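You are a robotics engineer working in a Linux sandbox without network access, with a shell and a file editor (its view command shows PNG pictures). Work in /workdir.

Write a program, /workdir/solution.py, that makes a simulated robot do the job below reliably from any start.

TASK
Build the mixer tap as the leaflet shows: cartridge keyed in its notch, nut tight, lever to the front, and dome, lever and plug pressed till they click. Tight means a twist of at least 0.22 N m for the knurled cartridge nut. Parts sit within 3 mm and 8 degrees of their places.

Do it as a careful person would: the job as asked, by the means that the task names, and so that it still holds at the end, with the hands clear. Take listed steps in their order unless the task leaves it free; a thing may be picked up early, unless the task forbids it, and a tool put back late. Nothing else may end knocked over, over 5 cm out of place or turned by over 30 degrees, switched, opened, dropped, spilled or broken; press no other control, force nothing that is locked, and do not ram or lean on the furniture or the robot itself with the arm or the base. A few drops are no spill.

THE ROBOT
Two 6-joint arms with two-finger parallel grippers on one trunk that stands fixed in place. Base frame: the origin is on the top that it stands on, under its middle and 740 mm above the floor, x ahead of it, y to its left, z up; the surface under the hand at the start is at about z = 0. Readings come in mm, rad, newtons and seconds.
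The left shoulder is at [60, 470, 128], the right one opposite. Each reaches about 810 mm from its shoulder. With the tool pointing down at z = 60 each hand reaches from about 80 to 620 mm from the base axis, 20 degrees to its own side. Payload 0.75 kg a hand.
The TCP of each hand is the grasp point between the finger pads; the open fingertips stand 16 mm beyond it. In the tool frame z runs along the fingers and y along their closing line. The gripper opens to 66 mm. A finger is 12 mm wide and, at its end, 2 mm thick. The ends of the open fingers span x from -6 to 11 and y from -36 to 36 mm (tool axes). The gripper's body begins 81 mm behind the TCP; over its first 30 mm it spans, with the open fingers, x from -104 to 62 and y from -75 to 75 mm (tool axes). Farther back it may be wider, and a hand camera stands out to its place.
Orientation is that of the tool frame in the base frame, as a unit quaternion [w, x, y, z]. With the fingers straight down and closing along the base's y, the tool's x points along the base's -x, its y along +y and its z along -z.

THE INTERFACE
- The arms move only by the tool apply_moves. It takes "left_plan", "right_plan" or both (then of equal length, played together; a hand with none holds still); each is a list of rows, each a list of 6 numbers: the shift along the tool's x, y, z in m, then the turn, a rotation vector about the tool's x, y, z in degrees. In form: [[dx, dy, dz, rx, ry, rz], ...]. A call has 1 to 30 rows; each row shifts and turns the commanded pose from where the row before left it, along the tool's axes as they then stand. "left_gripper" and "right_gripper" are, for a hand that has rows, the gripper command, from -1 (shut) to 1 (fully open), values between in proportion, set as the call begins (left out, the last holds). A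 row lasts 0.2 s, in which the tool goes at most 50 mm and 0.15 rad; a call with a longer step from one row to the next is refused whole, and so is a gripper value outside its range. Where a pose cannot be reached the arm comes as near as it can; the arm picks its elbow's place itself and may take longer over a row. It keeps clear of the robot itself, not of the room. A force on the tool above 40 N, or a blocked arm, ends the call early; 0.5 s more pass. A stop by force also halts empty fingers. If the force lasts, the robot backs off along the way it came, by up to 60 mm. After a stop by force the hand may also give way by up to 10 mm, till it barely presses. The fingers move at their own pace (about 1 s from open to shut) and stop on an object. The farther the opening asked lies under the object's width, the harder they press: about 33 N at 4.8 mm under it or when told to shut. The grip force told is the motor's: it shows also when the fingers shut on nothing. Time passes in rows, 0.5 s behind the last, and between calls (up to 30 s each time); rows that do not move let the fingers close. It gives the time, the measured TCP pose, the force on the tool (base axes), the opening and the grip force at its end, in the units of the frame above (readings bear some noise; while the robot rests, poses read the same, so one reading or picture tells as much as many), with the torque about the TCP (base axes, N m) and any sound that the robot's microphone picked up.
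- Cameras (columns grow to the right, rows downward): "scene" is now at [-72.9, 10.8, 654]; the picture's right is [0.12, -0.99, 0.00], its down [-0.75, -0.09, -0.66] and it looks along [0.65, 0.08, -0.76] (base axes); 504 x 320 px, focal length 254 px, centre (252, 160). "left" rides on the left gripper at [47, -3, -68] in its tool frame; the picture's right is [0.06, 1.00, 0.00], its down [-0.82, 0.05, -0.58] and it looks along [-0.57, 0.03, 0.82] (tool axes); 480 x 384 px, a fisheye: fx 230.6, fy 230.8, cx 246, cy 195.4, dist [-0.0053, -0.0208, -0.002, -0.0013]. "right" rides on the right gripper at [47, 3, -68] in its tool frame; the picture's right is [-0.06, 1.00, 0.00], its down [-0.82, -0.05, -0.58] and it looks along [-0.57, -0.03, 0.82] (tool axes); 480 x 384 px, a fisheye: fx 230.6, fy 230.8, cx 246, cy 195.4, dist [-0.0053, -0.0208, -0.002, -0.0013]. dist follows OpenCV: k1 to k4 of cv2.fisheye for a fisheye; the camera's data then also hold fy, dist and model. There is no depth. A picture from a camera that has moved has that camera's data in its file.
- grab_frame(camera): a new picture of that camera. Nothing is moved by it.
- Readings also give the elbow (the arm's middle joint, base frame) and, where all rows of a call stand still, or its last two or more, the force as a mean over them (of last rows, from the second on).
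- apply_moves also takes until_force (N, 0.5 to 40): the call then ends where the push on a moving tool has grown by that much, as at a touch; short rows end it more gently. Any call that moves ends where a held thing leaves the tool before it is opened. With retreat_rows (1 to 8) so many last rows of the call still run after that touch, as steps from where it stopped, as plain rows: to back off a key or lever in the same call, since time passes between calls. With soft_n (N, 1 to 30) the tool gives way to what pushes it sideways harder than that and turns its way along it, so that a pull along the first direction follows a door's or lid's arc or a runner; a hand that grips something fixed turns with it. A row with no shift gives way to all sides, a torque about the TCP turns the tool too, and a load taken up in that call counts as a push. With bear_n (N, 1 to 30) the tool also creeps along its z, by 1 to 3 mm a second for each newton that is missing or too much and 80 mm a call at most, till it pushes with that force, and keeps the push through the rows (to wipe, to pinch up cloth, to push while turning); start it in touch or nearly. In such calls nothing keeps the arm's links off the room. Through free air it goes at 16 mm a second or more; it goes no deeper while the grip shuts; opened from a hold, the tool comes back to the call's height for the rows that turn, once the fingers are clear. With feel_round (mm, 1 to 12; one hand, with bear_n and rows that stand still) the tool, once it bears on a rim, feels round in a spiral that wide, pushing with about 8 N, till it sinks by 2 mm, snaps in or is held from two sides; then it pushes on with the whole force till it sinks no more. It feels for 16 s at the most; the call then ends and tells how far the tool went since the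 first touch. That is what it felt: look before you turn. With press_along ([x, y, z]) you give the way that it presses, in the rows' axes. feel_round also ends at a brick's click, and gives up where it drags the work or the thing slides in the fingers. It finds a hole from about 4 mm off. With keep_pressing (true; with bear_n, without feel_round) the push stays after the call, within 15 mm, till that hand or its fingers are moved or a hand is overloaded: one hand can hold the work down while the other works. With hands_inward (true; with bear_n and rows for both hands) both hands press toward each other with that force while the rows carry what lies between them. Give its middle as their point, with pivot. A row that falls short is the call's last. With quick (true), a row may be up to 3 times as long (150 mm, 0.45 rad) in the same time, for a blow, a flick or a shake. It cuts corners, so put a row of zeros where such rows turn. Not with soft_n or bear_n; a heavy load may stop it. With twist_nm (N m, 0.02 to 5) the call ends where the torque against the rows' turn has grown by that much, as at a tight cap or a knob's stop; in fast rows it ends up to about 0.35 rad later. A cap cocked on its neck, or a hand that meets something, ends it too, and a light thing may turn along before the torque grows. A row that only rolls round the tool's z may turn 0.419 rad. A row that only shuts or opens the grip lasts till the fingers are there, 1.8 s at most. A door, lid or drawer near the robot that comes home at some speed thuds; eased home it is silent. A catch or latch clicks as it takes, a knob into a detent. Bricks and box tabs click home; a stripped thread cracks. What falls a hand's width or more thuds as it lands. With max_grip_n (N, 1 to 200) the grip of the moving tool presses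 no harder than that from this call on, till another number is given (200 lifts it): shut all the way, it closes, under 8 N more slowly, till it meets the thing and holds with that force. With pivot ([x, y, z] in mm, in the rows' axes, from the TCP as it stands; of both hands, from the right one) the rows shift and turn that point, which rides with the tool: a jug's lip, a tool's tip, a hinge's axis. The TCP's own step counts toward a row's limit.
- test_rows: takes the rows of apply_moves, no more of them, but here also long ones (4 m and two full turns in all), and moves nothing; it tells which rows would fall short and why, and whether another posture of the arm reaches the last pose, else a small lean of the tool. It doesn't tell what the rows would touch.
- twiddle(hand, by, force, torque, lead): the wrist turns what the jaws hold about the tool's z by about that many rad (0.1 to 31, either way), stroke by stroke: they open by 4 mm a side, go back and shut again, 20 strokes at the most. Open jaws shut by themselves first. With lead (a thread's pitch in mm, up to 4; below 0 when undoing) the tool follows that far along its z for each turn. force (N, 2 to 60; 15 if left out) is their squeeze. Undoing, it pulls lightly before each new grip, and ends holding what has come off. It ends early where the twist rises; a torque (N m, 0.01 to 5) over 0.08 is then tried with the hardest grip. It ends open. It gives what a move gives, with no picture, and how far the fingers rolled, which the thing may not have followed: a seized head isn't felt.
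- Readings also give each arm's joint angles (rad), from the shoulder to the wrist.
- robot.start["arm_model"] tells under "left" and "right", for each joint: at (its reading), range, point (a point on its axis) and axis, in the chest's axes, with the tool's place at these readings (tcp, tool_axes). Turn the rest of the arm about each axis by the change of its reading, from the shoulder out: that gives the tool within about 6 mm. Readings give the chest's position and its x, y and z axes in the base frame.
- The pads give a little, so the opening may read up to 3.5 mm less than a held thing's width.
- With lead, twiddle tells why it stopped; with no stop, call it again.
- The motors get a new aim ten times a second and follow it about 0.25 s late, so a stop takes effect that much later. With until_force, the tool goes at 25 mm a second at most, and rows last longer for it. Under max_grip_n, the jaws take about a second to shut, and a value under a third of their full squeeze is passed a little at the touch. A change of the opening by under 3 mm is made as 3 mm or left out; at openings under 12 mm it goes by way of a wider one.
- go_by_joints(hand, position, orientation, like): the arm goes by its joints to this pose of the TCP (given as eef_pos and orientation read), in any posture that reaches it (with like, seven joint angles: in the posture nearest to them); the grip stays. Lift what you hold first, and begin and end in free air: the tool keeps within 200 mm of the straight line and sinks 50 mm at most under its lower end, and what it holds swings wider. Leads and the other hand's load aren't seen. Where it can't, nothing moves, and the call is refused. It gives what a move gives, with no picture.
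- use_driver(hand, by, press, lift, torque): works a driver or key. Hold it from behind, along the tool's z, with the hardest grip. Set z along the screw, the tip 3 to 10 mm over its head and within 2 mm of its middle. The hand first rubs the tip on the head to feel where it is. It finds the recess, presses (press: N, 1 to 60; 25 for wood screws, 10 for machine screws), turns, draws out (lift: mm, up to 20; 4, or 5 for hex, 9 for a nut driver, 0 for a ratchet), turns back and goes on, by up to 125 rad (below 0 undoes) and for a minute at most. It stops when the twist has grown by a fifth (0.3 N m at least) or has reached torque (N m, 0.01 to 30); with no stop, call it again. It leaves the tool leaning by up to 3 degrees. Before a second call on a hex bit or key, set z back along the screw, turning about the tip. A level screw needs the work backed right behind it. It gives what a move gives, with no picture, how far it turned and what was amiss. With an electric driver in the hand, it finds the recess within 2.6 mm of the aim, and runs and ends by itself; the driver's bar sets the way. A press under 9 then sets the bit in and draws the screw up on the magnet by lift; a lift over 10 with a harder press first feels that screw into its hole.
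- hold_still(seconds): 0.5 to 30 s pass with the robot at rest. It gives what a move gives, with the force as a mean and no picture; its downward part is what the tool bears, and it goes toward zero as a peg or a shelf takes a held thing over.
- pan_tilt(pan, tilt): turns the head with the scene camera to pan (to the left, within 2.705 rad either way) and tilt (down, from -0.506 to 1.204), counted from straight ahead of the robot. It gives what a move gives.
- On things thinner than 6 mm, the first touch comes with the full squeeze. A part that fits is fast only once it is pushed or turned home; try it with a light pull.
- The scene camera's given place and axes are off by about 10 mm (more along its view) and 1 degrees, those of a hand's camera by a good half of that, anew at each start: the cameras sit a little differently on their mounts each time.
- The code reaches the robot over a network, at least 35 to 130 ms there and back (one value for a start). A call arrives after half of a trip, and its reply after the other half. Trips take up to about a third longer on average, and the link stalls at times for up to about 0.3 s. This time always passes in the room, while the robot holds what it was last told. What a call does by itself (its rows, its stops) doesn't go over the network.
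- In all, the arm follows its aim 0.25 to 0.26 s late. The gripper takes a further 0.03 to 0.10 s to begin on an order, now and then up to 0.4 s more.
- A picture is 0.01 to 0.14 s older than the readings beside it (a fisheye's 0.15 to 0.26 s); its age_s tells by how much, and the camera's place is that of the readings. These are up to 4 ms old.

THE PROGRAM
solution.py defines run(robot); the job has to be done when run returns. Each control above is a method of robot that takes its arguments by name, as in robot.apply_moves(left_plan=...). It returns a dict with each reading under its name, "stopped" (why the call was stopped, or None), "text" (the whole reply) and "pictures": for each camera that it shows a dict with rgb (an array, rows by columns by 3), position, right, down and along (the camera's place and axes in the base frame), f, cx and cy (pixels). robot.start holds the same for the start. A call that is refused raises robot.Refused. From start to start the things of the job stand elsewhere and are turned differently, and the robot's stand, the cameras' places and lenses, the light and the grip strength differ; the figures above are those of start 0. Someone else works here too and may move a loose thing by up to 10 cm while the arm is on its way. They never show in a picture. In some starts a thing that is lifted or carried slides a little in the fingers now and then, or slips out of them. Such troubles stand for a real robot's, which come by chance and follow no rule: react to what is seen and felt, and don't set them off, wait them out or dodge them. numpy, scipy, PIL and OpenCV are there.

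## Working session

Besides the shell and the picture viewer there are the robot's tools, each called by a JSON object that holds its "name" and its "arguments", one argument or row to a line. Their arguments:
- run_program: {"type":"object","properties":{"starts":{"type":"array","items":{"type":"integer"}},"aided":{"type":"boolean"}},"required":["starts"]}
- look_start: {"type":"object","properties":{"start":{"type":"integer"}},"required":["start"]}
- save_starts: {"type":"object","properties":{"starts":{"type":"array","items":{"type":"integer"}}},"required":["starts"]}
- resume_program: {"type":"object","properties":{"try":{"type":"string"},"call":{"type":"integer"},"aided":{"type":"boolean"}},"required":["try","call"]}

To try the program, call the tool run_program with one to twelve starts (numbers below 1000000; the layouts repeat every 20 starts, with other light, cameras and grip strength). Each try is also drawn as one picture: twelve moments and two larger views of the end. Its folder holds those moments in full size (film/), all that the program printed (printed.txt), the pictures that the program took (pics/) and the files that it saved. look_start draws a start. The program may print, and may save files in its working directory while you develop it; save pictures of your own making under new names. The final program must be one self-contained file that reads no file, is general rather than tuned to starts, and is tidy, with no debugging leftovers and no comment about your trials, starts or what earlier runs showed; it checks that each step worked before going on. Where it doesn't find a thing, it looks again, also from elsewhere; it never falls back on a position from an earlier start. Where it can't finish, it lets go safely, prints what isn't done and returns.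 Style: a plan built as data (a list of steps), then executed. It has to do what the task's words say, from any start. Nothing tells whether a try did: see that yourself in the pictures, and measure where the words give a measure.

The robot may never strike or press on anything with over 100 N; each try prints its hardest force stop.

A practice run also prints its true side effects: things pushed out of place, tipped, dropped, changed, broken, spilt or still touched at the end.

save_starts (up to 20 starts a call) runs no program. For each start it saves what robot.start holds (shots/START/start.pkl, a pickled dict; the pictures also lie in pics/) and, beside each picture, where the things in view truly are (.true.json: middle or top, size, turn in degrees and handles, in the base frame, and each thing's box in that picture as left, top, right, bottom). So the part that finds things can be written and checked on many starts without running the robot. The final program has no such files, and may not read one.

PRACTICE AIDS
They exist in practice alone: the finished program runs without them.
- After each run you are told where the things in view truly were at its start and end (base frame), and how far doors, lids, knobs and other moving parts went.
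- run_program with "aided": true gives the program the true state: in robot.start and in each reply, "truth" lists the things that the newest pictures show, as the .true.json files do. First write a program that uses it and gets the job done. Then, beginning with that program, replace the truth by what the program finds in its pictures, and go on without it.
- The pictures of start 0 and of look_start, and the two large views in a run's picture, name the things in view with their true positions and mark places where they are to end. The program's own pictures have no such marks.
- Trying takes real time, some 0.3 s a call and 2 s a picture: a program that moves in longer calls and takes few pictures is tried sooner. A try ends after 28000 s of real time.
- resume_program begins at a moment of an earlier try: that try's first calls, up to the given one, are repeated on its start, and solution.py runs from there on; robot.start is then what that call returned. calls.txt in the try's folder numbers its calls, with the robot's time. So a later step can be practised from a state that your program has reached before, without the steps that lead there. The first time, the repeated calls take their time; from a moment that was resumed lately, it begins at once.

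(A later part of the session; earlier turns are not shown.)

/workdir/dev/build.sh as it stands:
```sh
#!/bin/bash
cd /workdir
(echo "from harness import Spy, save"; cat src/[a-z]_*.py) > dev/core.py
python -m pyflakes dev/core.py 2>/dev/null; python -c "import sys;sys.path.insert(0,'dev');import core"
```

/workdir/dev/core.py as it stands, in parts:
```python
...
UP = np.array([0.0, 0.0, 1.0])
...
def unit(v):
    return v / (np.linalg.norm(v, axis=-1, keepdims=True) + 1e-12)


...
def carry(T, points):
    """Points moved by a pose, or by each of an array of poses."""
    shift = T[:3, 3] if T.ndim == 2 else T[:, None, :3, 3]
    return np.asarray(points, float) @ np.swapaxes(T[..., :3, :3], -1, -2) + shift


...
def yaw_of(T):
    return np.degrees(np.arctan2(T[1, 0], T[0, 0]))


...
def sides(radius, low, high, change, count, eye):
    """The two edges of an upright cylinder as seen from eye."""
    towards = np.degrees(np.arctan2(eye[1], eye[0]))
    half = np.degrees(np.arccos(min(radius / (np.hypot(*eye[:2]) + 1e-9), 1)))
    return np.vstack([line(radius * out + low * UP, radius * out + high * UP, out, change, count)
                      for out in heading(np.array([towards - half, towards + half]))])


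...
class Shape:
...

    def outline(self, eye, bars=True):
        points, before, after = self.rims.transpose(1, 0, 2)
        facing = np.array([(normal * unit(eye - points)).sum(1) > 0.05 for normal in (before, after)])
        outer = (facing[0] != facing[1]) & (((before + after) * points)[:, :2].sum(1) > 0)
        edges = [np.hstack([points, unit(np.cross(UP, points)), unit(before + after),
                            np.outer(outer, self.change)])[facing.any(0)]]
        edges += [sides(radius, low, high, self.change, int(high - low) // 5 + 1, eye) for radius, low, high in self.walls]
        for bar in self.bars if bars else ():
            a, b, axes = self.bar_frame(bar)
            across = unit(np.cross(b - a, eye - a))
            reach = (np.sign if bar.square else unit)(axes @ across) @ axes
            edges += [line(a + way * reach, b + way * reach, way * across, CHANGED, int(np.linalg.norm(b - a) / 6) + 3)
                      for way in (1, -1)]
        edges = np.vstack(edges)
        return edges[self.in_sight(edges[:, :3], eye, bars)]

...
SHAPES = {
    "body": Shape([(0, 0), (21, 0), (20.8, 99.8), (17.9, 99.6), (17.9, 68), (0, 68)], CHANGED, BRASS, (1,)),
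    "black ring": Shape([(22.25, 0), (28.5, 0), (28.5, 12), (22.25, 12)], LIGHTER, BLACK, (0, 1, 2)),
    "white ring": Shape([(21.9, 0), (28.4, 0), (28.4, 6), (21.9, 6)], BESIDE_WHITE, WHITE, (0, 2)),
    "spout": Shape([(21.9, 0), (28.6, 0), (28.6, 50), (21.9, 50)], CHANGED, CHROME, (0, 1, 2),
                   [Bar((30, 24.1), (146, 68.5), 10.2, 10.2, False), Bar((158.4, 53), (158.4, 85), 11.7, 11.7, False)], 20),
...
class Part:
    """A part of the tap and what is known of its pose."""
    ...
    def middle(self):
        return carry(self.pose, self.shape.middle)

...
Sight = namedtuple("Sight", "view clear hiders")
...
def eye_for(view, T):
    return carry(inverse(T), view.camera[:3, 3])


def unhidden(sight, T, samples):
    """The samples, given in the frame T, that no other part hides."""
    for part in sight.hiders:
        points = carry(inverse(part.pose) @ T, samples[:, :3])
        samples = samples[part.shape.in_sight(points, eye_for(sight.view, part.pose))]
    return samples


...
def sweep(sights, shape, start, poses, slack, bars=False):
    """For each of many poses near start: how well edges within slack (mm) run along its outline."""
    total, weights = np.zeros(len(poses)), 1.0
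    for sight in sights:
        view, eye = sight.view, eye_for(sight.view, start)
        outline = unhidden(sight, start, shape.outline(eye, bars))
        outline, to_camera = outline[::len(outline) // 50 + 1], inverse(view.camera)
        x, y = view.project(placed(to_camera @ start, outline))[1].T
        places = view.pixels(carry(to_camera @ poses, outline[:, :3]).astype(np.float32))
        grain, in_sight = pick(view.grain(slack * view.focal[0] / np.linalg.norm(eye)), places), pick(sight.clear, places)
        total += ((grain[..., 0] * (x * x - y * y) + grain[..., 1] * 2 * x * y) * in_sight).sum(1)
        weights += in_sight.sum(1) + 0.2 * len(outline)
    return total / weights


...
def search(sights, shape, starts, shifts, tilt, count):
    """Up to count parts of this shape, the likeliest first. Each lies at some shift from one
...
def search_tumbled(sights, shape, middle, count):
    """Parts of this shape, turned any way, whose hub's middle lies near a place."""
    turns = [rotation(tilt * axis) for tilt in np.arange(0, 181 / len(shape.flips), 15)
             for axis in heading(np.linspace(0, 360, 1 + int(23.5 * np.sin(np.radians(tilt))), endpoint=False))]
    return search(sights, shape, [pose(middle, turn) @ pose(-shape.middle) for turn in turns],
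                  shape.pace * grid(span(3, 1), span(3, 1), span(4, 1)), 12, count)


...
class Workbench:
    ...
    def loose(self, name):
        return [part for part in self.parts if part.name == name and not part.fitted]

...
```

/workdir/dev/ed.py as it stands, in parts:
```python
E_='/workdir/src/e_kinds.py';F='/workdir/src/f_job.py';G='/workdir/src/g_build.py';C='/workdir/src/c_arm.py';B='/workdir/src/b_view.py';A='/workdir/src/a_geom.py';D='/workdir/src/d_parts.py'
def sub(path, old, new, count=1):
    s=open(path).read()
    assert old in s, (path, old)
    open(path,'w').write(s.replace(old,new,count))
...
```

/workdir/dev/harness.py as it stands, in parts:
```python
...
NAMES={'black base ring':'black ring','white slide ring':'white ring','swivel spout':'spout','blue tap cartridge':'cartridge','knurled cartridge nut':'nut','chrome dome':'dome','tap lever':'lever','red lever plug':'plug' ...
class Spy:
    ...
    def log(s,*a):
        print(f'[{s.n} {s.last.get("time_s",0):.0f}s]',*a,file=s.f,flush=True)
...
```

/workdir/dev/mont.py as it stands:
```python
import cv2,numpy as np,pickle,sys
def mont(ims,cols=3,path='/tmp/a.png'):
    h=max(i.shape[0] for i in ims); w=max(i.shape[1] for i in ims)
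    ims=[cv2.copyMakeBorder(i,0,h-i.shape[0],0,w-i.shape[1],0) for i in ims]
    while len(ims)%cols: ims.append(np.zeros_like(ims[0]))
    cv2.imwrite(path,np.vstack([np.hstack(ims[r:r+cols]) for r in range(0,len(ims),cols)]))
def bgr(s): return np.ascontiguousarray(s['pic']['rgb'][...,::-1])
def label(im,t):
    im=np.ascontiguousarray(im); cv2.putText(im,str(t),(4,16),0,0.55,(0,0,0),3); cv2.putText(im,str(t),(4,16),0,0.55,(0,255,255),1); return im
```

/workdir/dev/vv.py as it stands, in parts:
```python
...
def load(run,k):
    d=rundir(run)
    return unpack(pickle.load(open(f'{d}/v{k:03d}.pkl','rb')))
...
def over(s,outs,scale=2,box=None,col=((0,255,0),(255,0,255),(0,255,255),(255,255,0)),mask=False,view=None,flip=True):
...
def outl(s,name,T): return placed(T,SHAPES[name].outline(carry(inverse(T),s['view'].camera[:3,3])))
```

```bash
cd /workdir; awk '/DROP lever/{f=1} f' runs/046_start63/log.txt | grep -v " route \|  look\|lead" | cut -c1-200 | sed -n '14,75p'; tail -12 runs/046_start63/log.txt | cut -c1-200; cat dev/vv.py
```

```text
[487 708s] found lever [ 50.13 -22.16  24.4 ] yaw -150 tilt 1.1 0.69
[487 708s] found plug [  55.74 -225.46   11.89] yaw 0 tilt 3.7 0.62
[490 716s] look 130 survey (139, 0.85) [-0.11 -0.37 -0.2   0.03  0.01 -0.  ]
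[493 721s] look 131 survey (120, 0.78) [-0.02 -0.14 -0.06  0.06  0.03  0.01]
[496 726s] look 132 survey (89, 0.8) [ 0.54 -0.05  0.2   0.08 -0.02  0.04]
[496 726s]    study lever 3 [ 50.88 -21.03  35.27] tilt 4 [0.63 3.53 0.6  1.93 0.6  1.91 0.6  1.8  0.6  1.89] | ERR [-2.9 32.2 -0.2] tilt 0 dyaw -51
[496 726s] CHECKPOINT found1_2 call 496
[496 726s] plan lever right cost 57 room [0.25 2.62 1.5 ] side -45 end 180 hand yaw 116 lean 30
[500 745s] look 133 spot lever (64, 0.63) [ 0.    0.45  0.05 -0.04  0.02  0.05]
[500 745s]    spot [ 51.04 -21.06  23.5 ] [ 0.08 -0.76  0.16 -2.02  0.09  0.74] 72 0.73 0.71 | ERR [-3.  31.6 -0.4] tilt 0 dyaw -50
[500 745s]    key 1 | ERR [-3.  31.6 -0.4] tilt 0 dyaw -50
[502 746s] look 134 spot lever (48, 0.57) [-0.01  0.04 -0.05 -0.05  0.03  0.02]
[502 746s]    spot [ 51.2  -21.23  24.1 ] [ 0.15 -0.17  0.6  -0.44  0.38  1.23] 65 0.66 0.64 | ERR [-3.  30.9  0.4] tilt 0 dyaw -49
[509 753s] look 135 spot lever (47, 0.58) [-0.02 -0.11 -0.06 -0.01 -0.02  0.01]
[509 753s]    spot [ 45.65 -13.87  23.82] [-5.54  7.37 -0.28  4.92  2.99  0.87] 31 0.32 0.31 | ERR [-4.6 34.9 10.7] tilt 22 dyaw -47
[514 758s]    at [ -4.36   0.67 -13.48  -0.89   0.18   0.41]
[515 760s]    shut 41.3 30.4 [ -0.43  -1.1  -14.6   -0.9   -0.14  -0.22]
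[516 760s] look 136 hold lever (42, 0.53) [ 0.03 -0.09  0.08 -0.01  0.02  0.  ]
[516 760s]    hold 41.3 [-1.48 -0.72 -0.06  1.84 -1.82 -1.87] 26 0.32 0.31 tilt 8.9 | ERR [-7.1 31.9  9.3] tilt 19 dyaw -46
[518 762s] look 137 hold lever (45, 0.57) [ 0.16  0.    0.05 -0.   -0.02  0.01]
[518 762s]    hold 40.6 [-0.41 -0.66 -0.58  2.56  0.68 -2.53] 29 0.35 0.34 tilt 3.0 | ERR [-8.3 31.6  3.3] tilt 14 dyaw -44
[520 764s] look 138 hold lever (43, 0.49) [ 0.06 -0.03 -0.01  0.03  0.    0.02]
[520 764s]    hold 40.6 [ 0.59 -0.48 -0.23  1.49  0.29 -1.51] 32 0.38 0.37 tilt 2.1 | ERR [-8.2 30.7  2.1] tilt 11 dyaw -43
[522 767s] look 139 hold lever (65, 0.78) [-0.23 -0.23  0.05  0.11 -0.03 -0.03]
[522 767s]    hold 40.6 [ 3.18 -2.01 -6.7   2.32  2.89 -2.36] 36 0.44 0.42 tilt 3.8 | ERR [-10.6  23.5   2.8] tilt 8 dyaw -43
[522 767s]    axis cartridge [-0.49  0.53 92.86] 22 0.67
[525 769s] look 140 hold lever (58, 0.8) [-0.11 -0.15  0.    0.04 -0.01  0.  ]
[525 769s]    hold 40.6 [-0.02 -1.64  0.52  2.41  1.64 -3.65] 56 0.67 0.65 tilt 4.0 | ERR [-9.7 23.1  0.8] tilt 5 dyaw -41
[525 769s]    axis cartridge [-0.44  0.3  92.69] 17 0.82
[526 771s]     over [ -0.33  -0.56 164.7 ] tilt 0.1 yaw -180.0 F [-5.06 -6.33 -3.9 ] w 40.6
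[527 772s]     down 158 (158.0) [  0.38  -0.19 154.69] tilt 0.3 yaw 179.9 F [3.57 5.12 1.9 ] w 40.6
[528 772s] look 141 hold lever (30, 0.71) [-0.19 -0.18 -0.01 -0.01  0.01 -0.02]
[528 772s]    hold 40.6 [-0.2  -0.28  0.46 -0.01 -1.17 -1.79] 63 0.75 0.72 tilt 1.5 | ERR [-8.2 22.2  0.6] tilt 2 dyaw -39
[528 772s]    axis cartridge [-0.44  0.3  92.69] 0 0.0
[529 773s]     down 151 (153.2) [ -0.6   -0.49 152.51] tilt 0.3 yaw -179.9 F [-6.96 -7.34 -5.3 ] w 40.6
[530 775s]     push 0 [ -0.2    0.67 150.35] tilt 0.1 yaw 179.9 F [-1.48 -2.98 -0.15] w 40.4
[531 776s]     push 4 [ -0.11   0.28 149.59] tilt 0.2 yaw -180.0 F [5.83 9.05 3.68] w 40.4
[532 778s]     push 8 [ -0.17   0.16 149.32] tilt 0.4 yaw -180.0 F [5.61 8.26 7.7 ] w 40.4
[533 779s]     push 12 [ -0.34   0.19 149.14] tilt 0.2 yaw 179.9 F [-2.69 -4.14 13.59] w 40.4
[537 783s] look 142 check lever (40, 0.78) [-0.16 -0.17 -0.03  0.    0.   -0.01]
[537 783s]    inspect lever [ -0.44   0.14 149.92] tilt 1.2 yaw 176.6 64 0.57 [0.55 0.55 0.2 ] | ERR [-8.5 24.   0.7] tilt 0 dyaw -42
[540 791s] look 143 press lever (84, 0.76) [ 0.09  0.05 -0.03  0.07 -0.06  0.01]
[540 791s]    axis cartridge [-0.44  0.3  92.69] 0 0.0
[545 797s]    press 0 [ -0.29   0.02 153.87] [3.89 8.24 2.08] 24.4
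[546 799s]    press 0 [ -0.59   0.28 152.18] [-1.26 -1.79  0.45] 24.4
[547 800s]    press 4 [ -0.67   0.91 148.47] [ 0.94  2.54 13.96] 24.4
[548 802s]    press 8 [ -0.69   0.4  148.85] [ 2.61  8.44 10.14] 24.4
[549 803s]    press 12 [ -0.74  -0.15 148.42] [-2.26 -5.34 14.08] 24.4
[550 804s]    >> apply_moves {} None | heard: snap
[550 804s]    press 16 [ -1.1    0.59 147.48] [-2.78 -4.6  18.05] 24.4
[554 808s] look 144 check lever (87, 0.8) [ 0.14  0.04 -0.01  0.01  0.    0.01]
[554 808s]    inspect lever [ -0.82   0.9  147.89] tilt 0.8 yaw -179.2 66 0.54 [0.53 0.23 0.19] | ERR [-8.  22.2 -0.5] tilt 0 dyaw -38
[554 808s] CHECKPOINT step8 call 554
[554 808s] plan plug right cost 5 room [40.21   inf  5.49] side 45 end 21 hand yaw 46 lean 15
[558 816s] look 145 spot plug (54, 0.92) [-0.61  0.37 -0.14 -0.09  0.07  0.06]
[558 816s]    spot [  55.68 -225.32   12.36] [-0.06  0.13  0.47  0.01  0.11 -0.25] 47 0.7 0.67 | ERR [ 0.4 -0.   0.4] tilt 0
[558 816s]    key 0 | ERR [ 0.4 -0.   0.4] tilt 0
[560 817s] look 146 spot plug (35, 0.86) [-0.03 -0.03 -0.01 -0.02  0.    0.01]
[560 817s]    spot [  55.44 -225.4    12.5 ] [-0.23 -0.08  0.13  0.09  0.03  0.18] 45 0.69 0.66 | ERR [ 0.1 -0.1  0.5] tilt 0
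[563 820s] look 147 spot plug (34, 0.9) [ 0.04  0.04  0.02  0.01 -0.01  0.  ]
[563 820s]    spot [  55.56 -225.39   12.11] [ 0.12  0.02 -0.39  0.2   0.1   0.37] 43 0.67 0.64 | ERR [ 0.2 -0.1  0.1] tilt 0
[563 820s]    at [-0.13 -0.19  0.06  0.15  0.33  0.48]
[651 944s] look 174 turn spout (110, 0.76) [-0.05 -0.17 -0.15 -0.1   0.09 -0.02]
[651 944s]    turn spout 166.7 72 0.65 0.64 | ERR [ 0.4 -0.2  0.5] tilt 1 dyaw -0
[656 956s]    swept [-2.96 -4.1  -0.65] 23.4 [ 0.28  0.04 -1.17 -0.32  0.25  0.04]
[659 959s] look 175 turn spout (115, 0.86) [-0.03 -0.32  0.03  0.01 -0.01  0.01]
[659 959s]    turn spout -90.3 69 0.65 0.63 | ERR [-0.5 -1.  -0. ] tilt 1 dyaw -0
[659 959s] swivel lever left 15 180.52790645047457 180.0
[660 960s] route right [ -40. -330.  260.] room 92 top 260
[662 966s] route left [-72.75   0.64 240.56] room 59 top 261
[665 970s] look 176 turn lever (146, 0.7) [ 0.14 -0.15  0.12  0.16  0.15  0.05]
[665 970s]    turn lever -140.3 66 0.68 0.66 | ERR [ 0.2 -0.7 -1.2] tilt 0 dyaw 1
[667 972s] route left [-40. 330. 260.] room 58 top 260
[669 977s] route right [ -40. -330.  260.] room 131 top 262
from core import *
from mont import *
import glob,os
np.set_printoptions(precision=2,suppress=True,linewidth=200)
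def rundir(run): return f'/workdir/runs/{run}' if os.path.isdir(f'/workdir/runs/{run}') else glob.glob(f'/workdir/runs/{run}*')[0]
def unpack(s):
    if 'small' in s:
        v=s['view']=View(s['pic']);m=s['small'];v.camera,v.white,v.registered=m['camera'],m['white'],m['registered']
        v.clear=np.unpackbits(m['clear']).reshape(v.clear.shape).astype(np.float32)
    return s
def load(run,k):
    d=rundir(run)
    return unpack(pickle.load(open(f'{d}/v{k:03d}.pkl','rb')))
def loadall(run):
    d=rundir(run)
    return {int(f[-7:-4]):unpack(pickle.load(open(f,'rb'))) for f in sorted(glob.glob(d+'/v*.pkl'))}
def img(s): return np.ascontiguousarray(s['pic']['rgb'][...,::-1])
def samp(s,P):
    u=s['view'].seen(P).astype(np.float32); return cv2.remap(img(s),u[...,0],u[...,1],cv2.INTER_CUBIC)
def plane(s,o,e,f,s0,s1,z0,z1,sc=6):
    a,z=np.meshgrid(np.arange(s0,s1,1/sc),np.arange(z1,z0,-1/sc))
    im=samp(s,np.array(o)+a[...,None]*np.array(e)+z[...,None]*np.array(f))
    for zz in range(int(np.ceil(z0/5))*5,int(z1),5):
        y=int((z1-zz)*sc);cv2.line(im,(0,y),(8 if zz%10 else 16,y),(0,255,0));cv2.line(im,(im.shape[1]-8,y),(im.shape[1],y),(0,255,0))
        if zz%10==0:cv2.putText(im,str(zz),(0,y-2),0,.4,(0,0,255))
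    for ss in range(int(np.ceil(s0/5))*5,int(s1),5):
        x=int((ss-s0)*sc);cv2.line(im,(x,0),(x,6 if ss%10 else 12),(0,255,0))
        if ss%10==0:cv2.putText(im,str(ss),(x-8,24),0,.35,(0,0,255))
    return im
def side(s,xy,z0,z1,r,sc=6):
    p=s['view'].camera[:3,3];d=unit(np.array([xy[0]-p[0],xy[1]-p[1],0]))
    return plane(s,[*xy,0],[d[1],-d[0],0],UP,-r,r,z0,z1,sc)
def top(s,xy,z,r,sc=6,ry=None): return plane(s,[*xy,z],[0,-1,0],[1,0,0],-(ry or r),ry or r,-r,r,sc)
def over(s,outs,scale=2,box=None,col=((0,255,0),(255,0,255),(0,255,255),(255,255,0)),mask=False,view=None,flip=True):
    v=view or s['view'];im=img(s)
    if mask is not False:
        m=v.clear if mask is True else mask
        im=im.copy();im[...,0]=np.where(m>0,im[...,0],im[...,0]//2+100)
    im=cv2.resize(im,None,fx=scale,fy=scale,interpolation=cv2.INTER_CUBIC)
    for o,c in zip(outs,col*9):
        for u in (v.seen(o[:,:3])+.5)*scale-.5:
            if np.abs(u).max()<5000: cv2.circle(im,tuple((u*16).astype(int)),14,c,-1,cv2.LINE_AA,4)
    if box is not None:
        if len(box)==2: u=v.seen(np.array(box[0],float)).astype(int);box=[u[0]-box[1],u[1]-box[1],u[0]+box[1],u[1]+box[1]]
        im=im[max(0,box[1])*scale:max(1,box[3])*scale,max(0,box[0])*scale:max(1,box[2])*scale]
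    return np.ascontiguousarray(im[::-1,::-1]) if flip else im
def outl(s,name,T): return placed(T,SHAPES[name].outline(carry(inverse(T),s['view'].camera[:3,3])))
```

```bash
cd /workdir; cat > /tmp/t.py <<'E'
import sys; sys.path.insert(0,'/workdir/dev')
from vv import *
from harness import true_parts
import pickle
j,n,y0=pickle.load(open('/workdir/runs/046_start63/ck_found1_2.pkl','rb'))
p=j.loose('lever')[0]; print(p.pose,yaw_of(p.pose))
ims=[]
for k in (130,131,132,133):
    s=load('046_start63',k)
    ims.append(over(s,[outl(s,'lever',p.pose)],scale=2,box=(p.middle(),120)))
ims=[cv2.resize(i,(480,480)) for i in ims]
cv2.imwrite('/tmp/a.png',np.vstack([np.hstack(ims[:2]),np.hstack(ims[2:])]))
print([t for t in s['truth'] if 'lever' in t['name']])
E
python /tmp/t.py
```

```text
[[ -0.94  -0.34  -0.01  50.97]
 [  0.34  -0.94  -0.06 -20.3 ]
 [  0.01  -0.06   1.    23.35]
 [  0.     0.     0.     1.  ]] 160.03406180844698
[{'name': 'tap lever', 'centre': [294.0, -31.0, 43.0], 'size': [42.0, 116.0, 38.0], 'yaw': -59.0, 'tilt': 0, 'foot_top_z': [24.0, 62.0]}]
```

View /tmp/a.png

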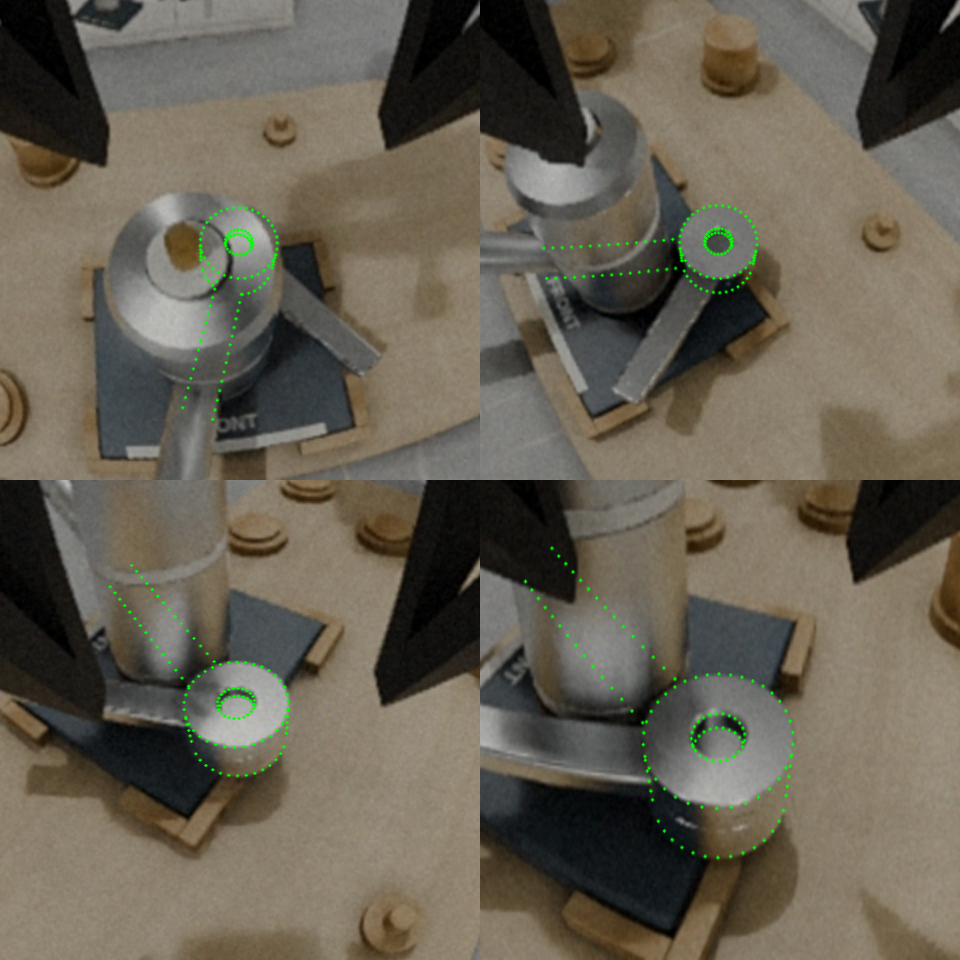

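```bash
cd /workdir; cat dev/ev7.py dev/ev1.py dev/ed.py
```

```text
"""which way a fitted spout or lever points"""
import sys; sys.path.insert(0,'/workdir/dev')
from vv import *
import core,collections,re
from harness import NAMES
bad=collections.Counter();n=0
for d in sorted(glob.glob('/workdir/runs/04[15]*')+glob.glob('/workdir/runs/03[389]*')):
    if not os.path.exists(d+'/log.txt'): continue
    for l in open(d+'/log.txt'):
        m=re.search(r'look (\d+) turn (\w+)',l)
        if not m: continue
        s=load(d.split('/')[-1],int(m.group(1)));name=m.group(2)
        t=[t for t in s['truth'] if NAMES.get(t['name'])==name][0];true=t['yaw']-(90 if name=='lever' else 0)
        T=[T for n_,T in s['parts'] if n_==name][0];T=upright(*T[:3,3],true)
        sights=[Sight(s['view'],s['view'].clear,[Part(n_,P) for n_,P in s['parts'] if n_!=name])]
        out=[];n+=1;show=False
        for off in (0,7,25,-40):
            G=T@upright(0,0,0,off)
            sp=np.diag([0.7,0.7,0.7,0.5,0.5,4])**2
            a=max((judge(sights,SHAPES[name],g,sp,(7,5,3,2)) for g in (G,find_bar(sights,SHAPES[name],G,48))),key=lambda f:f.hits)
            e=wrap(yaw_of(a.pose)-true)
            if abs(e)>2.5: bad[name,off]+=1;show=True
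            out.append(f'{e:4.0f} {a.merit:.2f}')
        if show: print(d[-11:],m.group(1),name,' | '.join(out))
print(n,bad)
import sys; sys.path.insert(0,'/workdir/dev')
from cases import *
from multiprocessing import Pool
cv2.setNumThreads(1)
STALE=[('036_start6',n) for n in('black ring','white ring','cartridge','dome','lever','spout')]+[('036_start4','plug')]
R=pickle.load(open('/workdir/dev/true036.pkl','rb'))
def others(cs,c): return [Part(o['name'],R[o['run'],o['k']]) for o in cs if o is not c and R.get((o['run'],o['k'])) is not None]
def work(r):
    tour,cs=cases(r);res=[]
    for c in cs:
        if (r,c['name']) in STALE or len(sys.argv)>1 and c['name'] not in sys.argv: continue
        sh=SHAPES[c['name']];t0=time.time()
        si=[Sight(s['view'],s['view'].clear,[p for p in known(s) if p.name=='body']+[p for p in others(cs,c) if np.linalg.norm(p.middle()-c['mid'])<120]) for s in c['S']]
        T=R.get((r,c['k']));mid=c['mid'] if T is None else carry(T,sh.middle)+np.random.default_rng(c['k']).uniform(-8,8,3)
        fs=search_tumbled(si,sh,mid,6);t2=time.time()
        ok=[right(c,f.pose) for f in fs]
        good=max([f for f,o in zip(fs,ok) if o],key=lambda f:f.merit,default=None);bad=max([f for f,o in zip(fs,ok) if not o],key=lambda f:f.merit,default=fs[0])
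        print(c['name'].ljust(10),r[9:].ljust(2),str(c['tilt']).ljust(3),'good',good and round(good.merit,2),'bad',round(bad.merit,2),np.round(wrong(c,bad.pose)),round(t2-t0,1),'' if good and good.merit>=bad.merit else '<<<',flush=True)
        res.append(((r,c['k']),good.pose if good else T))
    return res
if __name__=='__main__':
    with Pool(2) as p: R=dict(sum(p.map(work,RUNS,1),[]))
    if len(sys.argv)==1: pickle.dump(R,open('/workdir/dev/true036.pkl','wb'))
E_='/workdir/src/e_kinds.py';F='/workdir/src/f_job.py';G='/workdir/src/g_build.py';C='/workdir/src/c_arm.py';B='/workdir/src/b_view.py';A='/workdir/src/a_geom.py';D='/workdir/src/d_parts.py'
def sub(path, old, new, count=1):
    s=open(path).read()
    assert old in s, (path, old)
    open(path,'w').write(s.replace(old,new,count))
def between(path, a, b, new):
    s=open(path).read()
    i=s.index(a); j=s.index(b,i)
    open(path,'w').write(s[:i]+new+s[j:])
```

```bash
cd /workdir; cat > dev/ev8.py <<'E'
"""studies of the lever and the spout, run again"""
import sys; sys.path.insert(0,'/workdir/dev')
from vv import *
import re,time
from harness import NAMES
from multiprocessing import Pool
cv2.setNumThreads(1)
def cases():
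    for d in sorted(glob.glob('/workdir/runs/04[0-9]*')+glob.glob('/workdir/runs/03[6-9]*')+glob.glob('/workdir/runs/05*')):
        if not os.path.exists(d+'/log.txt'): continue
        ks=[]
        for l in open(d+'/log.txt'):
            m=re.search(r'look (\d+) ',l)
            if m: ks.append(int(m.group(1)))
            m=re.search(r'study (lever|spout) (\d) \[([^\]]*)\]',l)
            if m and 'ERR' in l: yield d.split('/')[-1],m.group(1),ks[-int(m.group(2)):],np.array(m.group(3).split(),float)
def work(c):
    run,name,ks,mid=c
    try: S=[load(run,k) for k in ks]
    except Exception as e: return
    if 'y0' not in S[-1] or 'small' not in S[-1]: return
    t=[t for s in S for t in s['truth'] if NAMES.get(t['name'])==name]
    if not t: return
    t=t[-1];tc=np.array(t['centre'])-[275,S[-1]['y0'],0]
    if np.linalg.norm(tc-mid)>90: return
    si=[Sight(s['view'],s['view'].clear,[Part(n,T) for n,T in s['parts'] if n!=name and np.linalg.norm(T[:3,3]-mid)<250]) for s in S]
    fs=search_tumbled(si,SHAPES[name],mid,8)
    e=[np.linalg.norm(carry(f.pose,{'spout':(71,0,42.5),'lever':(37,0,19)}[name])-tc) for f in fs]
    print(run,ks[-1],name,'tilt',t['tilt'],'merit',round(fs[0].merit,2),'err',np.round(e).astype(int),'<<<' if e[0]>6 else '',flush=True)
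if __name__=='__main__':
    with Pool(2) as p: p.map(work,list(cases()),1)
E
bash dev/build.sh; time python dev/ev8.py > /tmp/ev8_old.txt; sort /tmp/ev8_old.txt
```

```text
037_start0 65 spout tilt 90 merit 0.61 err [  1   1   1   1   1 114 107  65] 
037_start0 77 spout tilt 25 merit 0.71 err [1 1 1 1 1 1 1 1] 
037_start1 79 spout tilt 98 merit 0.57 err [1 1 1 1 1 1 1 1] 
037_start1 91 spout tilt 20 merit 0.67 err [1 1 1 1 1 1 1 1] 
037_start12 114 spout tilt 105 merit 0.63 err [1 1 8 8 8 7 8 8] 
037_start12 126 spout tilt 25 merit 0.69 err [1 1 1 1 1 1 1 1] 
037_start12 72 spout tilt 90 merit 0.63 err [ 0  0  0  0  0  0 13 51] 
037_start12 84 spout tilt 96 merit 0.67 err [ 1  1  1  4  5  4  7 99] 
037_start4 115 spout tilt 83 merit 0.62 err [ 1  1  1  1  6 83 55 88] 
037_start4 65 spout tilt 83 merit 0.63 err [  1   1   1   1   1   6  56 124] 
037_start4 90 spout tilt 83 merit 0.62 err [ 1  1  1  9  5  2 63 52] 
038_start13 183 lever tilt 173 merit 0.59 err [ 1  1  1  1  1  1 16 16] 
038_start13 193 lever tilt 88 merit 0.5 err [ 5 25 53 27 79 55 55 61] 
038_start13 203 lever tilt 90 merit 0.56 err [ 1  1  3 21 24 26 41 60] 
038_start13 213 lever tilt 0 merit 0.63 err [ 1  1  1 16 16 16 16 16] 
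038_start14 155 lever tilt 0 merit 0.67 err [ 1  1  1  1  1  1 17 17] 
038_start15 145 lever tilt 165 merit 0.6 err [ 1  1  1  1  1  1  1 21] 
041_start43 109 lever tilt 24 merit 0.63 err [ 2  2  2  2 16 16 16 16] 
041_start43 119 lever tilt 0 merit 0.67 err [ 1  1  1  1  1 18 14 14] 
041_start48 57 spout tilt 20 merit 0.63 err [  1   1   1   1   1  12 136 136] 
046_start61 130 lever tilt 30 merit 0.7 err [ 0  0  0  0  0 53 51 51] 
046_start61 140 lever tilt 0 merit 0.67 err [ 0  0  0  0  0  0 18 16] 
046_start61 55 spout tilt 20 merit 0.65 err [  1   1   1   1   1 135   9   6] 
046_start62 110 lever tilt 22 merit 0.63 err [ 1  1  1  1 37 37 31 32] 
046_start63 132 lever tilt 0 merit 0.65 err [32 32  1  1  1  1  1  1] <<<
046_start63 55 spout tilt 20 merit 0.69 err [1 1 1 1 1 5 8 9] 
046_start64 112 lever tilt 0 merit 0.66 err [ 1  1  1  1  1  1 16 15] 
046_start65 107 lever tilt 0 merit 0.66 err [ 0  0  0  0 17 17 17 15] 
046_start66 125 lever tilt 85 merit 0.55 err [ 1  3 74 69 69 49 48 10] 
046_start66 135 lever tilt 89 merit 0.59 err [ 1  1 26 16 24 45 57 62] 
046_start66 145 lever tilt 89 merit 0.58 err [ 1  1  1 37 23 23 15 57] 
046_start66 155 lever tilt 90 merit 0.58 err [ 1  1 28 24 35 41 55 55] 
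046_start66 165 lever tilt 89 merit 0.59 err [ 1  1 34 35 54 56 64 57] 
046_start66 175 lever tilt 0 merit 0.6 err [ 1  1  1  1  1  1  1 16] 
046_start67 120 lever tilt 0 merit 0.63 err [ 1  1  1  1  1  1  1 15] 
046_start68 109 lever tilt 173 merit 0.52 err [ 1  1  1  1  1  1 14 14] 
046_start68 119 lever tilt 88 merit 0.54 err [ 1  4 16 17 17 44 57 57] 
046_start68 129 lever tilt 88 merit 0.58 err [ 1 21 15 18 70 56 63 52] 
046_start68 139 lever tilt 0 merit 0.61 err [ 1  1  1  1  1  1 16 17] 
real	2m43.760s
user	5m22.031s
sys	0m0.447s
```

```bash
cd /workdir; cp -r src old/src10; cat > /tmp/e.py <<'E'
import sys; sys.path.insert(0,'/workdir/dev')
from ed import *
sub(E_,'''    def outline(self, eye, bars=True):
        points, before, after = self.rims.transpose(1, 0, 2)
        facing = np.array([(normal * unit(eye - points)).sum(1) > 0.05 for normal in (before, after)])
        outer = (facing[0] != facing[1]) & (((before + after) * points)[:, :2].sum(1) > 0)
        edges = [np.hstack([points, unit(np.cross(UP, points)), unit(before + after),
                            np.outer(outer, self.change)])[facing.any(0)]]
        edges += [sides(radius, low, high, self.change, int(high - low) // 5 + 1, eye) for radius, low, high in self.walls]
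        for bar in self.bars if bars else ():
''','''    def hub_edges(self, eye):
        points, before, after = self.rims.transpose(1, 0, 2)
        facing = np.array([(normal * unit(eye - points)).sum(1) > 0.05 for normal in (before, after)])
        outer = (facing[0] != facing[1]) & (((before + after) * points)[:, :2].sum(1) > 0)
        rims = np.hstack([points, unit(np.cross(UP, points)), unit(before + after), np.outer(outer, self.change)])
        return [rims[facing.any(0)]] + [sides(radius, low, high, self.change, int(high - low) // 5 + 1, eye)
                                        for radius, low, high in self.walls]

    def outline(self, eye, bars=True, hub=True):
        edges = self.hub_edges(eye) if hub else []
        for bar in self.bars if bars else ():
''')
sub(E_,'''    """For each of many poses near start: how well edges within slack (mm) run along its outline."""
    total, weights = np.zeros(len(poses)), 1.0
    for sight in sights:
        view, eye = sight.view, eye_for(sight.view, start)
        outline = unhidden(sight, start, shape.outline(eye, bars))
''','''    """For each of many poses near start: how well edges within slack (mm) run along the outline
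    of the hub, or else of the bars. A bar that is mostly hidden counts for little."""
    total, weights = np.zeros(len(poses)), 1.0 + 15 * bars * len(sights)
    for sight in sights:
        view, eye = sight.view, eye_for(sight.view, start)
        outline = unhidden(sight, start, shape.outline(eye, bars, hub=not bars))
''')
E
python /tmp/e.py; bash dev/build.sh; time python dev/ev8.py > /tmp/ev8_new.txt; sort /tmp/ev8_new.txt; python dev/ev7.py
```

```text
037_start0 65 spout tilt 90 merit 0.61 err [ 1  1  1  1  1 67 64 63] 
037_start0 77 spout tilt 25 merit 0.71 err [1 1 1 1 1 1 1 1] 
037_start1 79 spout tilt 98 merit 0.57 err [1 1 1 1 1 1 1 1] 
037_start1 91 spout tilt 20 merit 0.67 err [1 1 1 1 1 1 1 1] 
037_start12 114 spout tilt 105 merit 0.63 err [1 1 4 4 4 4 8 8] 
037_start12 126 spout tilt 25 merit 0.69 err [1 1 1 1 1 1 1 1] 
037_start12 72 spout tilt 90 merit 0.63 err [ 0  0  0  0  0  0 88 13] 
037_start12 84 spout tilt 96 merit 0.66 err [  1   1   1   1   1   1   4 139] 
037_start4 115 spout tilt 83 merit 0.62 err [ 1  1  1  1  6 58 52 88] 
037_start4 65 spout tilt 83 merit 0.63 err [ 1  1  1  1  1  6 52 99] 
037_start4 90 spout tilt 83 merit 0.62 err [ 1  1  1  1  5  7 53 52] 
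038_start13 183 lever tilt 173 merit 0.59 err [ 1  1  1  1  1  1 16 16] 
038_start13 193 lever tilt 88 merit 0.51 err [ 1  5 14 27 79 63 27 61] 
038_start13 203 lever tilt 90 merit 0.56 err [ 1  3  3 21 21 26 41 63] 
038_start13 213 lever tilt 0 merit 0.63 err [ 1  1  1 16 16 16 16 16] 
038_start14 155 lever tilt 0 merit 0.67 err [ 1  1  1  1  1  1 15 15] 
038_start15 145 lever tilt 165 merit 0.6 err [ 1  1  1  1  1  1  1 21] 
041_start43 109 lever tilt 24 merit 0.63 err [ 2  2  2  2 16 16 16 16] 
041_start43 119 lever tilt 0 merit 0.67 err [ 1  1  1  1  1 14 14 14] 
041_start48 57 spout tilt 20 merit 0.63 err [  1   1   1   1   1  12 136 136] 
046_start61 130 lever tilt 30 merit 0.7 err [ 0  0  0  0  0 15 15 27] 
046_start61 140 lever tilt 0 merit 0.67 err [ 0  0  0  0  0  0 16 16] 
046_start61 55 spout tilt 20 merit 0.65 err [  1   1   1   1   1 135   9   6] 
046_start62 110 lever tilt 22 merit 0.63 err [ 1  1  1  1 32 32 32 32] 
046_start63 132 lever tilt 0 merit 0.6 err [1 1 1 1 1 1 1 1] 
046_start63 55 spout tilt 20 merit 0.69 err [1 1 1 1 1 5 7 8] 
046_start64 112 lever tilt 0 merit 0.66 err [ 1  1  1  1  1  1 15 15] 
046_start65 107 lever tilt 0 merit 0.66 err [ 0  0  0  0 17 17 17 17] 
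046_start66 125 lever tilt 85 merit 0.55 err [ 1  1 65 59 66 48 10 59] 
046_start66 135 lever tilt 89 merit 0.59 err [ 1  1 30 30 18 41 57 59] 
046_start66 145 lever tilt 89 merit 0.58 err [ 1  1  1 15 15 15 16 59] 
046_start66 155 lever tilt 90 merit 0.58 err [ 1  1 18 17 17 45 50 57] 
046_start66 165 lever tilt 89 merit 0.59 err [ 1  1 29 14 65 53 54 50] 
046_start66 175 lever tilt 0 merit 0.6 err [ 1  1  1  1  1  1  1 15] 
046_start67 120 lever tilt 0 merit 0.63 err [ 1  1  1  1  1  1  1 15] 
046_start68 109 lever tilt 173 merit 0.52 err [ 1  1  1  1  1  1 14 14] 
046_start68 119 lever tilt 88 merit 0.54 err [ 1  1 16 16 17 57 44 56] 
046_start68 129 lever tilt 88 merit 0.58 err [ 1 15 15 18 70 72 70 64] 
046_start68 139 lever tilt 0 merit 0.61 err [ 1  1  1  1  1  1 17 17] 
73 Counter()
real	2m14.085s
user	4m25.075s
sys	0m0.664s
```

```bash
cd /workdir; cat dev/ev0.py | head -40; awk '/DROP plug/{f=1} f' runs/046_start61/log.txt | grep -v " route \|  look\|lead\|survey" | cut -c1-220 | head -70
```

```text
"""Initial survey on saved views."""
import sys; sys.path.insert(0,'/workdir/dev')
from cases import *
from harness import true_parts
from multiprocessing import Pool
cv2.setNumThreads(1)
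class Fake(Workbench):
    def __init__(s): s.parts=[Part("body", upright(0, 0, PLATE_TOP), fitted=True)];s.guide=s.parts[0];s.log=[]
    def note(s,*a): s.log.append(a)
    def tour(s,stops): return []
def work(r):
    log=open(rundir(r)+'/log.txt').read().split('CHECKPOINT step0')[0].split(' found ')[0]
    S=[load(r,int(k)) for k in re.findall(r'look (\d+) ',log)];t0=time.time()
    T=true_parts(S[0]['truth']) if S[0]['truth'] else []
    for s in S[1:]:
        if s['truth'] and any(t['name']=='tap body' for t in s['truth']):
            for n,P in true_parts(s['truth']):
                if not any(n==m and np.linalg.norm(P[:3,3]-Q[:3,3])<20 for m,Q in T): T.append((n,P))
    j=Fake();j.survey([s.name for s in PLAN],[s['view'] for s in S])
    out=[]
    for p,l in zip(j.parts[1:],j.log):
        Q=min([Q for n,Q in T if n==p.name] or [np.eye(4)],key=lambda Q:np.linalg.norm(Q[:3,3]-p.pose[:3,3]))
        d=difference(p.pose,Q);e=np.linalg.norm(d[:3]);a=np.linalg.norm(d[3:]) if p.shape.bars else angle_between(p.pose[:3,2],Q[:3,2])
        out.append((p.name,f"{p.name[:3]} {l[-1]:.2f}"+(f" !{e:.0f}/{a:.0f}" if e>2.5 or a>8 else '')))
    print(r,len(out),' '.join(o[1] for o in sorted(out)),round(time.time()-t0),flush=True)
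if __name__=='__main__':
    runs=sys.argv[1:] or ['031_start%d'%k for k in (1,4,6,11,12,17)]+['032_start0','033_start2','033_start3','034_start5','034_start8','036_start16']
    with Pool(2) as p: p.map(work,runs,1)
[591 828s] DROP plug [  26.32 -112.77  193.9 ]
[592 829s]    >> apply_moves {'right_gripper': 1.0} None | heard: thud
[592 829s] TROUBLE plug dropped on purpose
[629 874s] found plug [-47.61 -96.69  12.33] yaw 0 tilt 2.2 0.61
[637 888s]    study plug 3 [-47.41 -95.91  19.07] tilt 3 [0.71 3.06 0.7  1.59 0.7  1.46 0.7  1.37 0.7  2.67] | ERR [0.6 0.1 0.1] tilt 0
[637 888s] CHECKPOINT found1_1 call 637
[637 888s] plan plug right cost 11 room [8.37  inf 6.06] side 95 end -28 hand yaw 96 lean 20
[641 908s] look 172 spot plug (85, 0.86) [ 0.29  0.27  0.03 -0.01 -0.03  0.01]
[641 908s]    spot [-47.28 -96.67  12.61] [-0.15 -1.01  0.53 -0.13  0.08 -0.15] 56 0.84 0.8 | ERR [ 0.5 -0.9  0.6] tilt 0
[641 908s]    key 0 | ERR [ 0.5 -0.9  0.6] tilt 0
[643 909s] look 173 spot plug (73, 0.8) [-0.02  0.11 -0.1  -0.02 -0.02 -0.04]
[643 909s]    spot [-47.22 -97.11  13.03] [ 0.06 -0.44  0.42 -0.2   0.15 -0.15] 48 0.74 0.71 | ERR [ 0.5 -1.3  1. ] tilt 0
[646 911s] look 174 spot plug (60, 0.69) [ 0.14  0.2  -0.16 -0.03 -0.02 -0.04]
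[646 911s]    spot [-47.54 -96.77  12.76] [-0.32  0.34 -0.28 -0.12  0.19  0.1 ] 49 0.75 0.72 | ERR [ 0.2 -1.   0.8] tilt 0
[646 911s]    at [ 0.05  0.32 -0.95 -0.04  0.04  0.42]
[647 913s]    shut 16.4 24.8 [ 0.27 -0.08 -0.24 -0.23 -0.06  0.27]
[648 913s] look 175 hold plug (66, 0.8) [ 0.03  0.06 -0.1  -0.02 -0.01  0.  ]
[648 913s]    hold 16.4 [-0.24  0.5   0.35 -0.74  0.66  0.49] 35 0.82 0.77 tilt 1.3 | ERR [-0.1 -0.5  0.4] tilt 0
[649 914s]    >> apply_moves {} stopped in row 3 (right hand): the held thing left the tool; the commanded pose is now the measured one | stopped in row 3 (right hand): the held thing left the tool; the commanded pose is
[649 914s] TROUBLE plug the plug has slipped out of the hand
[686 962s] found plug [-39.09 -89.98  12.86] yaw 0 tilt 2.5 0.62
[695 977s]    study plug 3 [-39.14 -89.55  19.2 ] tilt 2 [0.72 2.01 0.72 1.68 0.72 1.74 0.71 2.18 0.71 0.85] | ERR [-0.1 -0.5  0.2] tilt 0
[695 977s] CHECKPOINT found2_1 call 695
[695 977s] plan plug right cost 23 room [3.29  inf 6.57] side 65 end 2 hand yaw 61 lean 25
[699 1002s] look 189 spot plug (55, 0.73) [ 0.78 -0.07 -0.07  0.03 -0.05 -0.02]
[699 1002s]    spot [-39.7  -90.49  13.36] [-0.33 -1.05  1.15 -0.06 -0.06  0.06] 47 0.71 0.68 | ERR [-0.5 -1.6  1.4] tilt 0
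[699 1002s]    key 0 | ERR [-0.5 -1.6  1.4] tilt 0
[701 1003s] look 190 spot plug (32, 0.61) [0.22 0.03 0.06 0.01 0.02 0.02]
[701 1003s]    spot [-39.77 -91.12  13.62] [-0.07 -0.63  0.26 -0.02 -0.13 -0.09] 47 0.72 0.69 | ERR [-0.6 -2.2  1.6] tilt 0
[704 1005s] look 191 spot plug (25, 0.49) [ 0.1  -0.08 -0.12 -0.02  0.03  0.02]
[704 1005s]    spot [-39.55 -90.53  13.47] [ 0.21  0.59 -0.15 -0.06 -0.16 -0.04] 49 0.77 0.74 | ERR [-0.4 -1.6  1.5] tilt 0
[704 1005s]    at [ 0.62  0.64 -0.13  0.08 -0.41  0.14]
[705 1007s]    shut 0.0 19.2 [-1.33 -0.32 -1.62 -0.49  0.15  0.09]
[706 1007s] look 192 hold plug False [-0.01  0.    0.    0.    0.    0.  ]
[706 1007s]    hold 0.0 [ -7.44  -0.05   1.54   0.2  -21.3   -0.07] 11 0.56 0.49 tilt 21.3 | ERR [-1.  -3.4  2.8] tilt 0
[706 1007s] TROUBLE plug the plug is not in the hand as it should be
[745 1056s] found plug [-33.82 -85.75  12.62] yaw 0 tilt 3.1 0.65
[753 1069s]    study plug 3 [-33.96 -85.15  19.38] tilt 2 [0.72 1.56 0.71 1.72 0.7  1.39 0.7  1.67 0.7  1.58] | ERR [ 0.  -0.1  0.4] tilt 0
[753 1069s] CHECKPOINT found3_1 call 753
[753 1069s] plan plug left cost 25 room [2.43  inf 6.89] side -65 end -1 hand yaw -67 lean 10
[759 1100s] look 206 spot plug (40, 0.68) [ 1.2   0.88 -1.36  0.21  0.15  0.07]
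[759 1100s]    spot [-34.19 -84.66  12.87] [-0.15  0.31  0.48 -0.14 -0.05  0.02] 37 0.59 0.56 | ERR [-0.1  0.2  0.9] tilt 0
[759 1100s]    key 0 | ERR [-0.1  0.2  0.9] tilt 0
[761 1102s] look 207 spot plug (46, 0.86) [ 0.08  0.03 -0.28 -0.01  0.    0.04]
[761 1102s]    spot [-34.41 -84.17  13.26] [-0.22  0.48  0.39 -0.09  0.01  0.07] 36 0.65 0.62 | ERR [-0.3  0.7  1.3] tilt 0
[764 1104s] look 208 spot plug (46, 0.83) [-0.15  0.2  -0.26 -0.05 -0.07  0.01]
[764 1104s]    spot [-34.49 -84.15  13.23] [-0.09  0.02 -0.04 -0.01  0.06  0.08] 41 0.65 0.62 | ERR [-0.4  0.7  1.2] tilt 0
[764 1104s]    at [-0.17 -0.98  0.06  0.02  0.08  0.07]
[765 1105s]    shut 16.6 25.1 [-2.63 -2.09  0.88 -0.05  0.06 -0.15]
[766 1105s] look 209 hold plug (34, 0.85) [-0.06 -0.03 -0.19 -0.02 -0.04  0.02]
[766 1105s]    hold 16.6 [-11.88   2.28  12.98   1.09 -23.07   0.2 ] 15 0.33 0.31 tilt 21.8 | ERR [  2.1 -10.5 -10.5] tilt 0
[768 1107s] look 210 hold plug (37, 0.83) [-0.07  0.   -0.07  0.01 -0.02  0.01]
[768 1107s]    hold 16.6 [0.54 0.07 0.44 0.01 2.66 0.02] 15 0.3 0.29 tilt 19.0 | ERR [  2.3 -10.1 -10.7] tilt 0
[768 1107s] TROUBLE plug the plug is not in the hand as it should be
```

```bash
cd /workdir; cat > /tmp/t.py <<'E'
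import sys; sys.path.insert(0,'/workdir/dev')
from vv import *
ims=[]
for k in (174,175,191,192,208,209):
    s=load('046_start61',k)
    P=[T for n,T in s['parts'] if n=='plug'][-1]
    ims.append(over(s,[outl(s,'plug',P)],scale=2,box=(carry(s['tool'],[3,0,5]),110)))
ims=[cv2.resize(i,(440,440)) for i in ims]
cv2.imwrite('/tmp/a.png',np.vstack([np.hstack(ims[0::2]),np.hstack(ims[1::2])]))
E
python /tmp/t.py; grep -A14 "^#64[79] \|^#705 \|^#765 " runs/046_start61/replies.txt | grep "^#\|right_eef\|right_ft\|right_width\|right_grip\|left_width" | cut -c1-260
```

```text
#647 apply_moves {'right_plan': [[0.0, 0.0, 0.0, 0.0, 0.0, 0.0]], 'right_gripper': -1.0} 
left_width: 65.7
right_eef_pos: [228.6, -93.3, 40.3]
right_ft_force: [-0.2, -0.4, 8.3]
#649 apply_moves {'right_plan': [[-0.0113, -0.0031, -0.0161, 0.8324, -1.771, -0.3968], [-0.0036, -0.0003, -0.0093, -0.8263, 0.6287, 0.283], [0.0, 0.0, 0.0, 0.0, 0.0, 0.0]]} 
left_width: 65.7
right_eef_pos: [228.4, -93.8, 50.7]
right_ft_force: [0.9, 0.9, 0.4]
right_width: 0.0
#705 apply_moves {'right_plan': [[0.0, 0.0, 0.0, 0.0, 0.0, 0.0]], 'right_gripper': -1.0} 
left_width: 65.7
right_eef_pos: [240.1, -89.0, 40.1]
right_ft_force: [-0.7, -0.2, 10.3]
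#765 apply_moves {'left_plan': [[0.0, 0.0, 0.0, 0.0, 0.0, 0.0]], 'left_gripper': -1.0} 
left_width: 16.6
right_eef_pos: [233.2, -326.1, 264.8]
right_ft_force: [-0.1, -0.1, 0.1]
```

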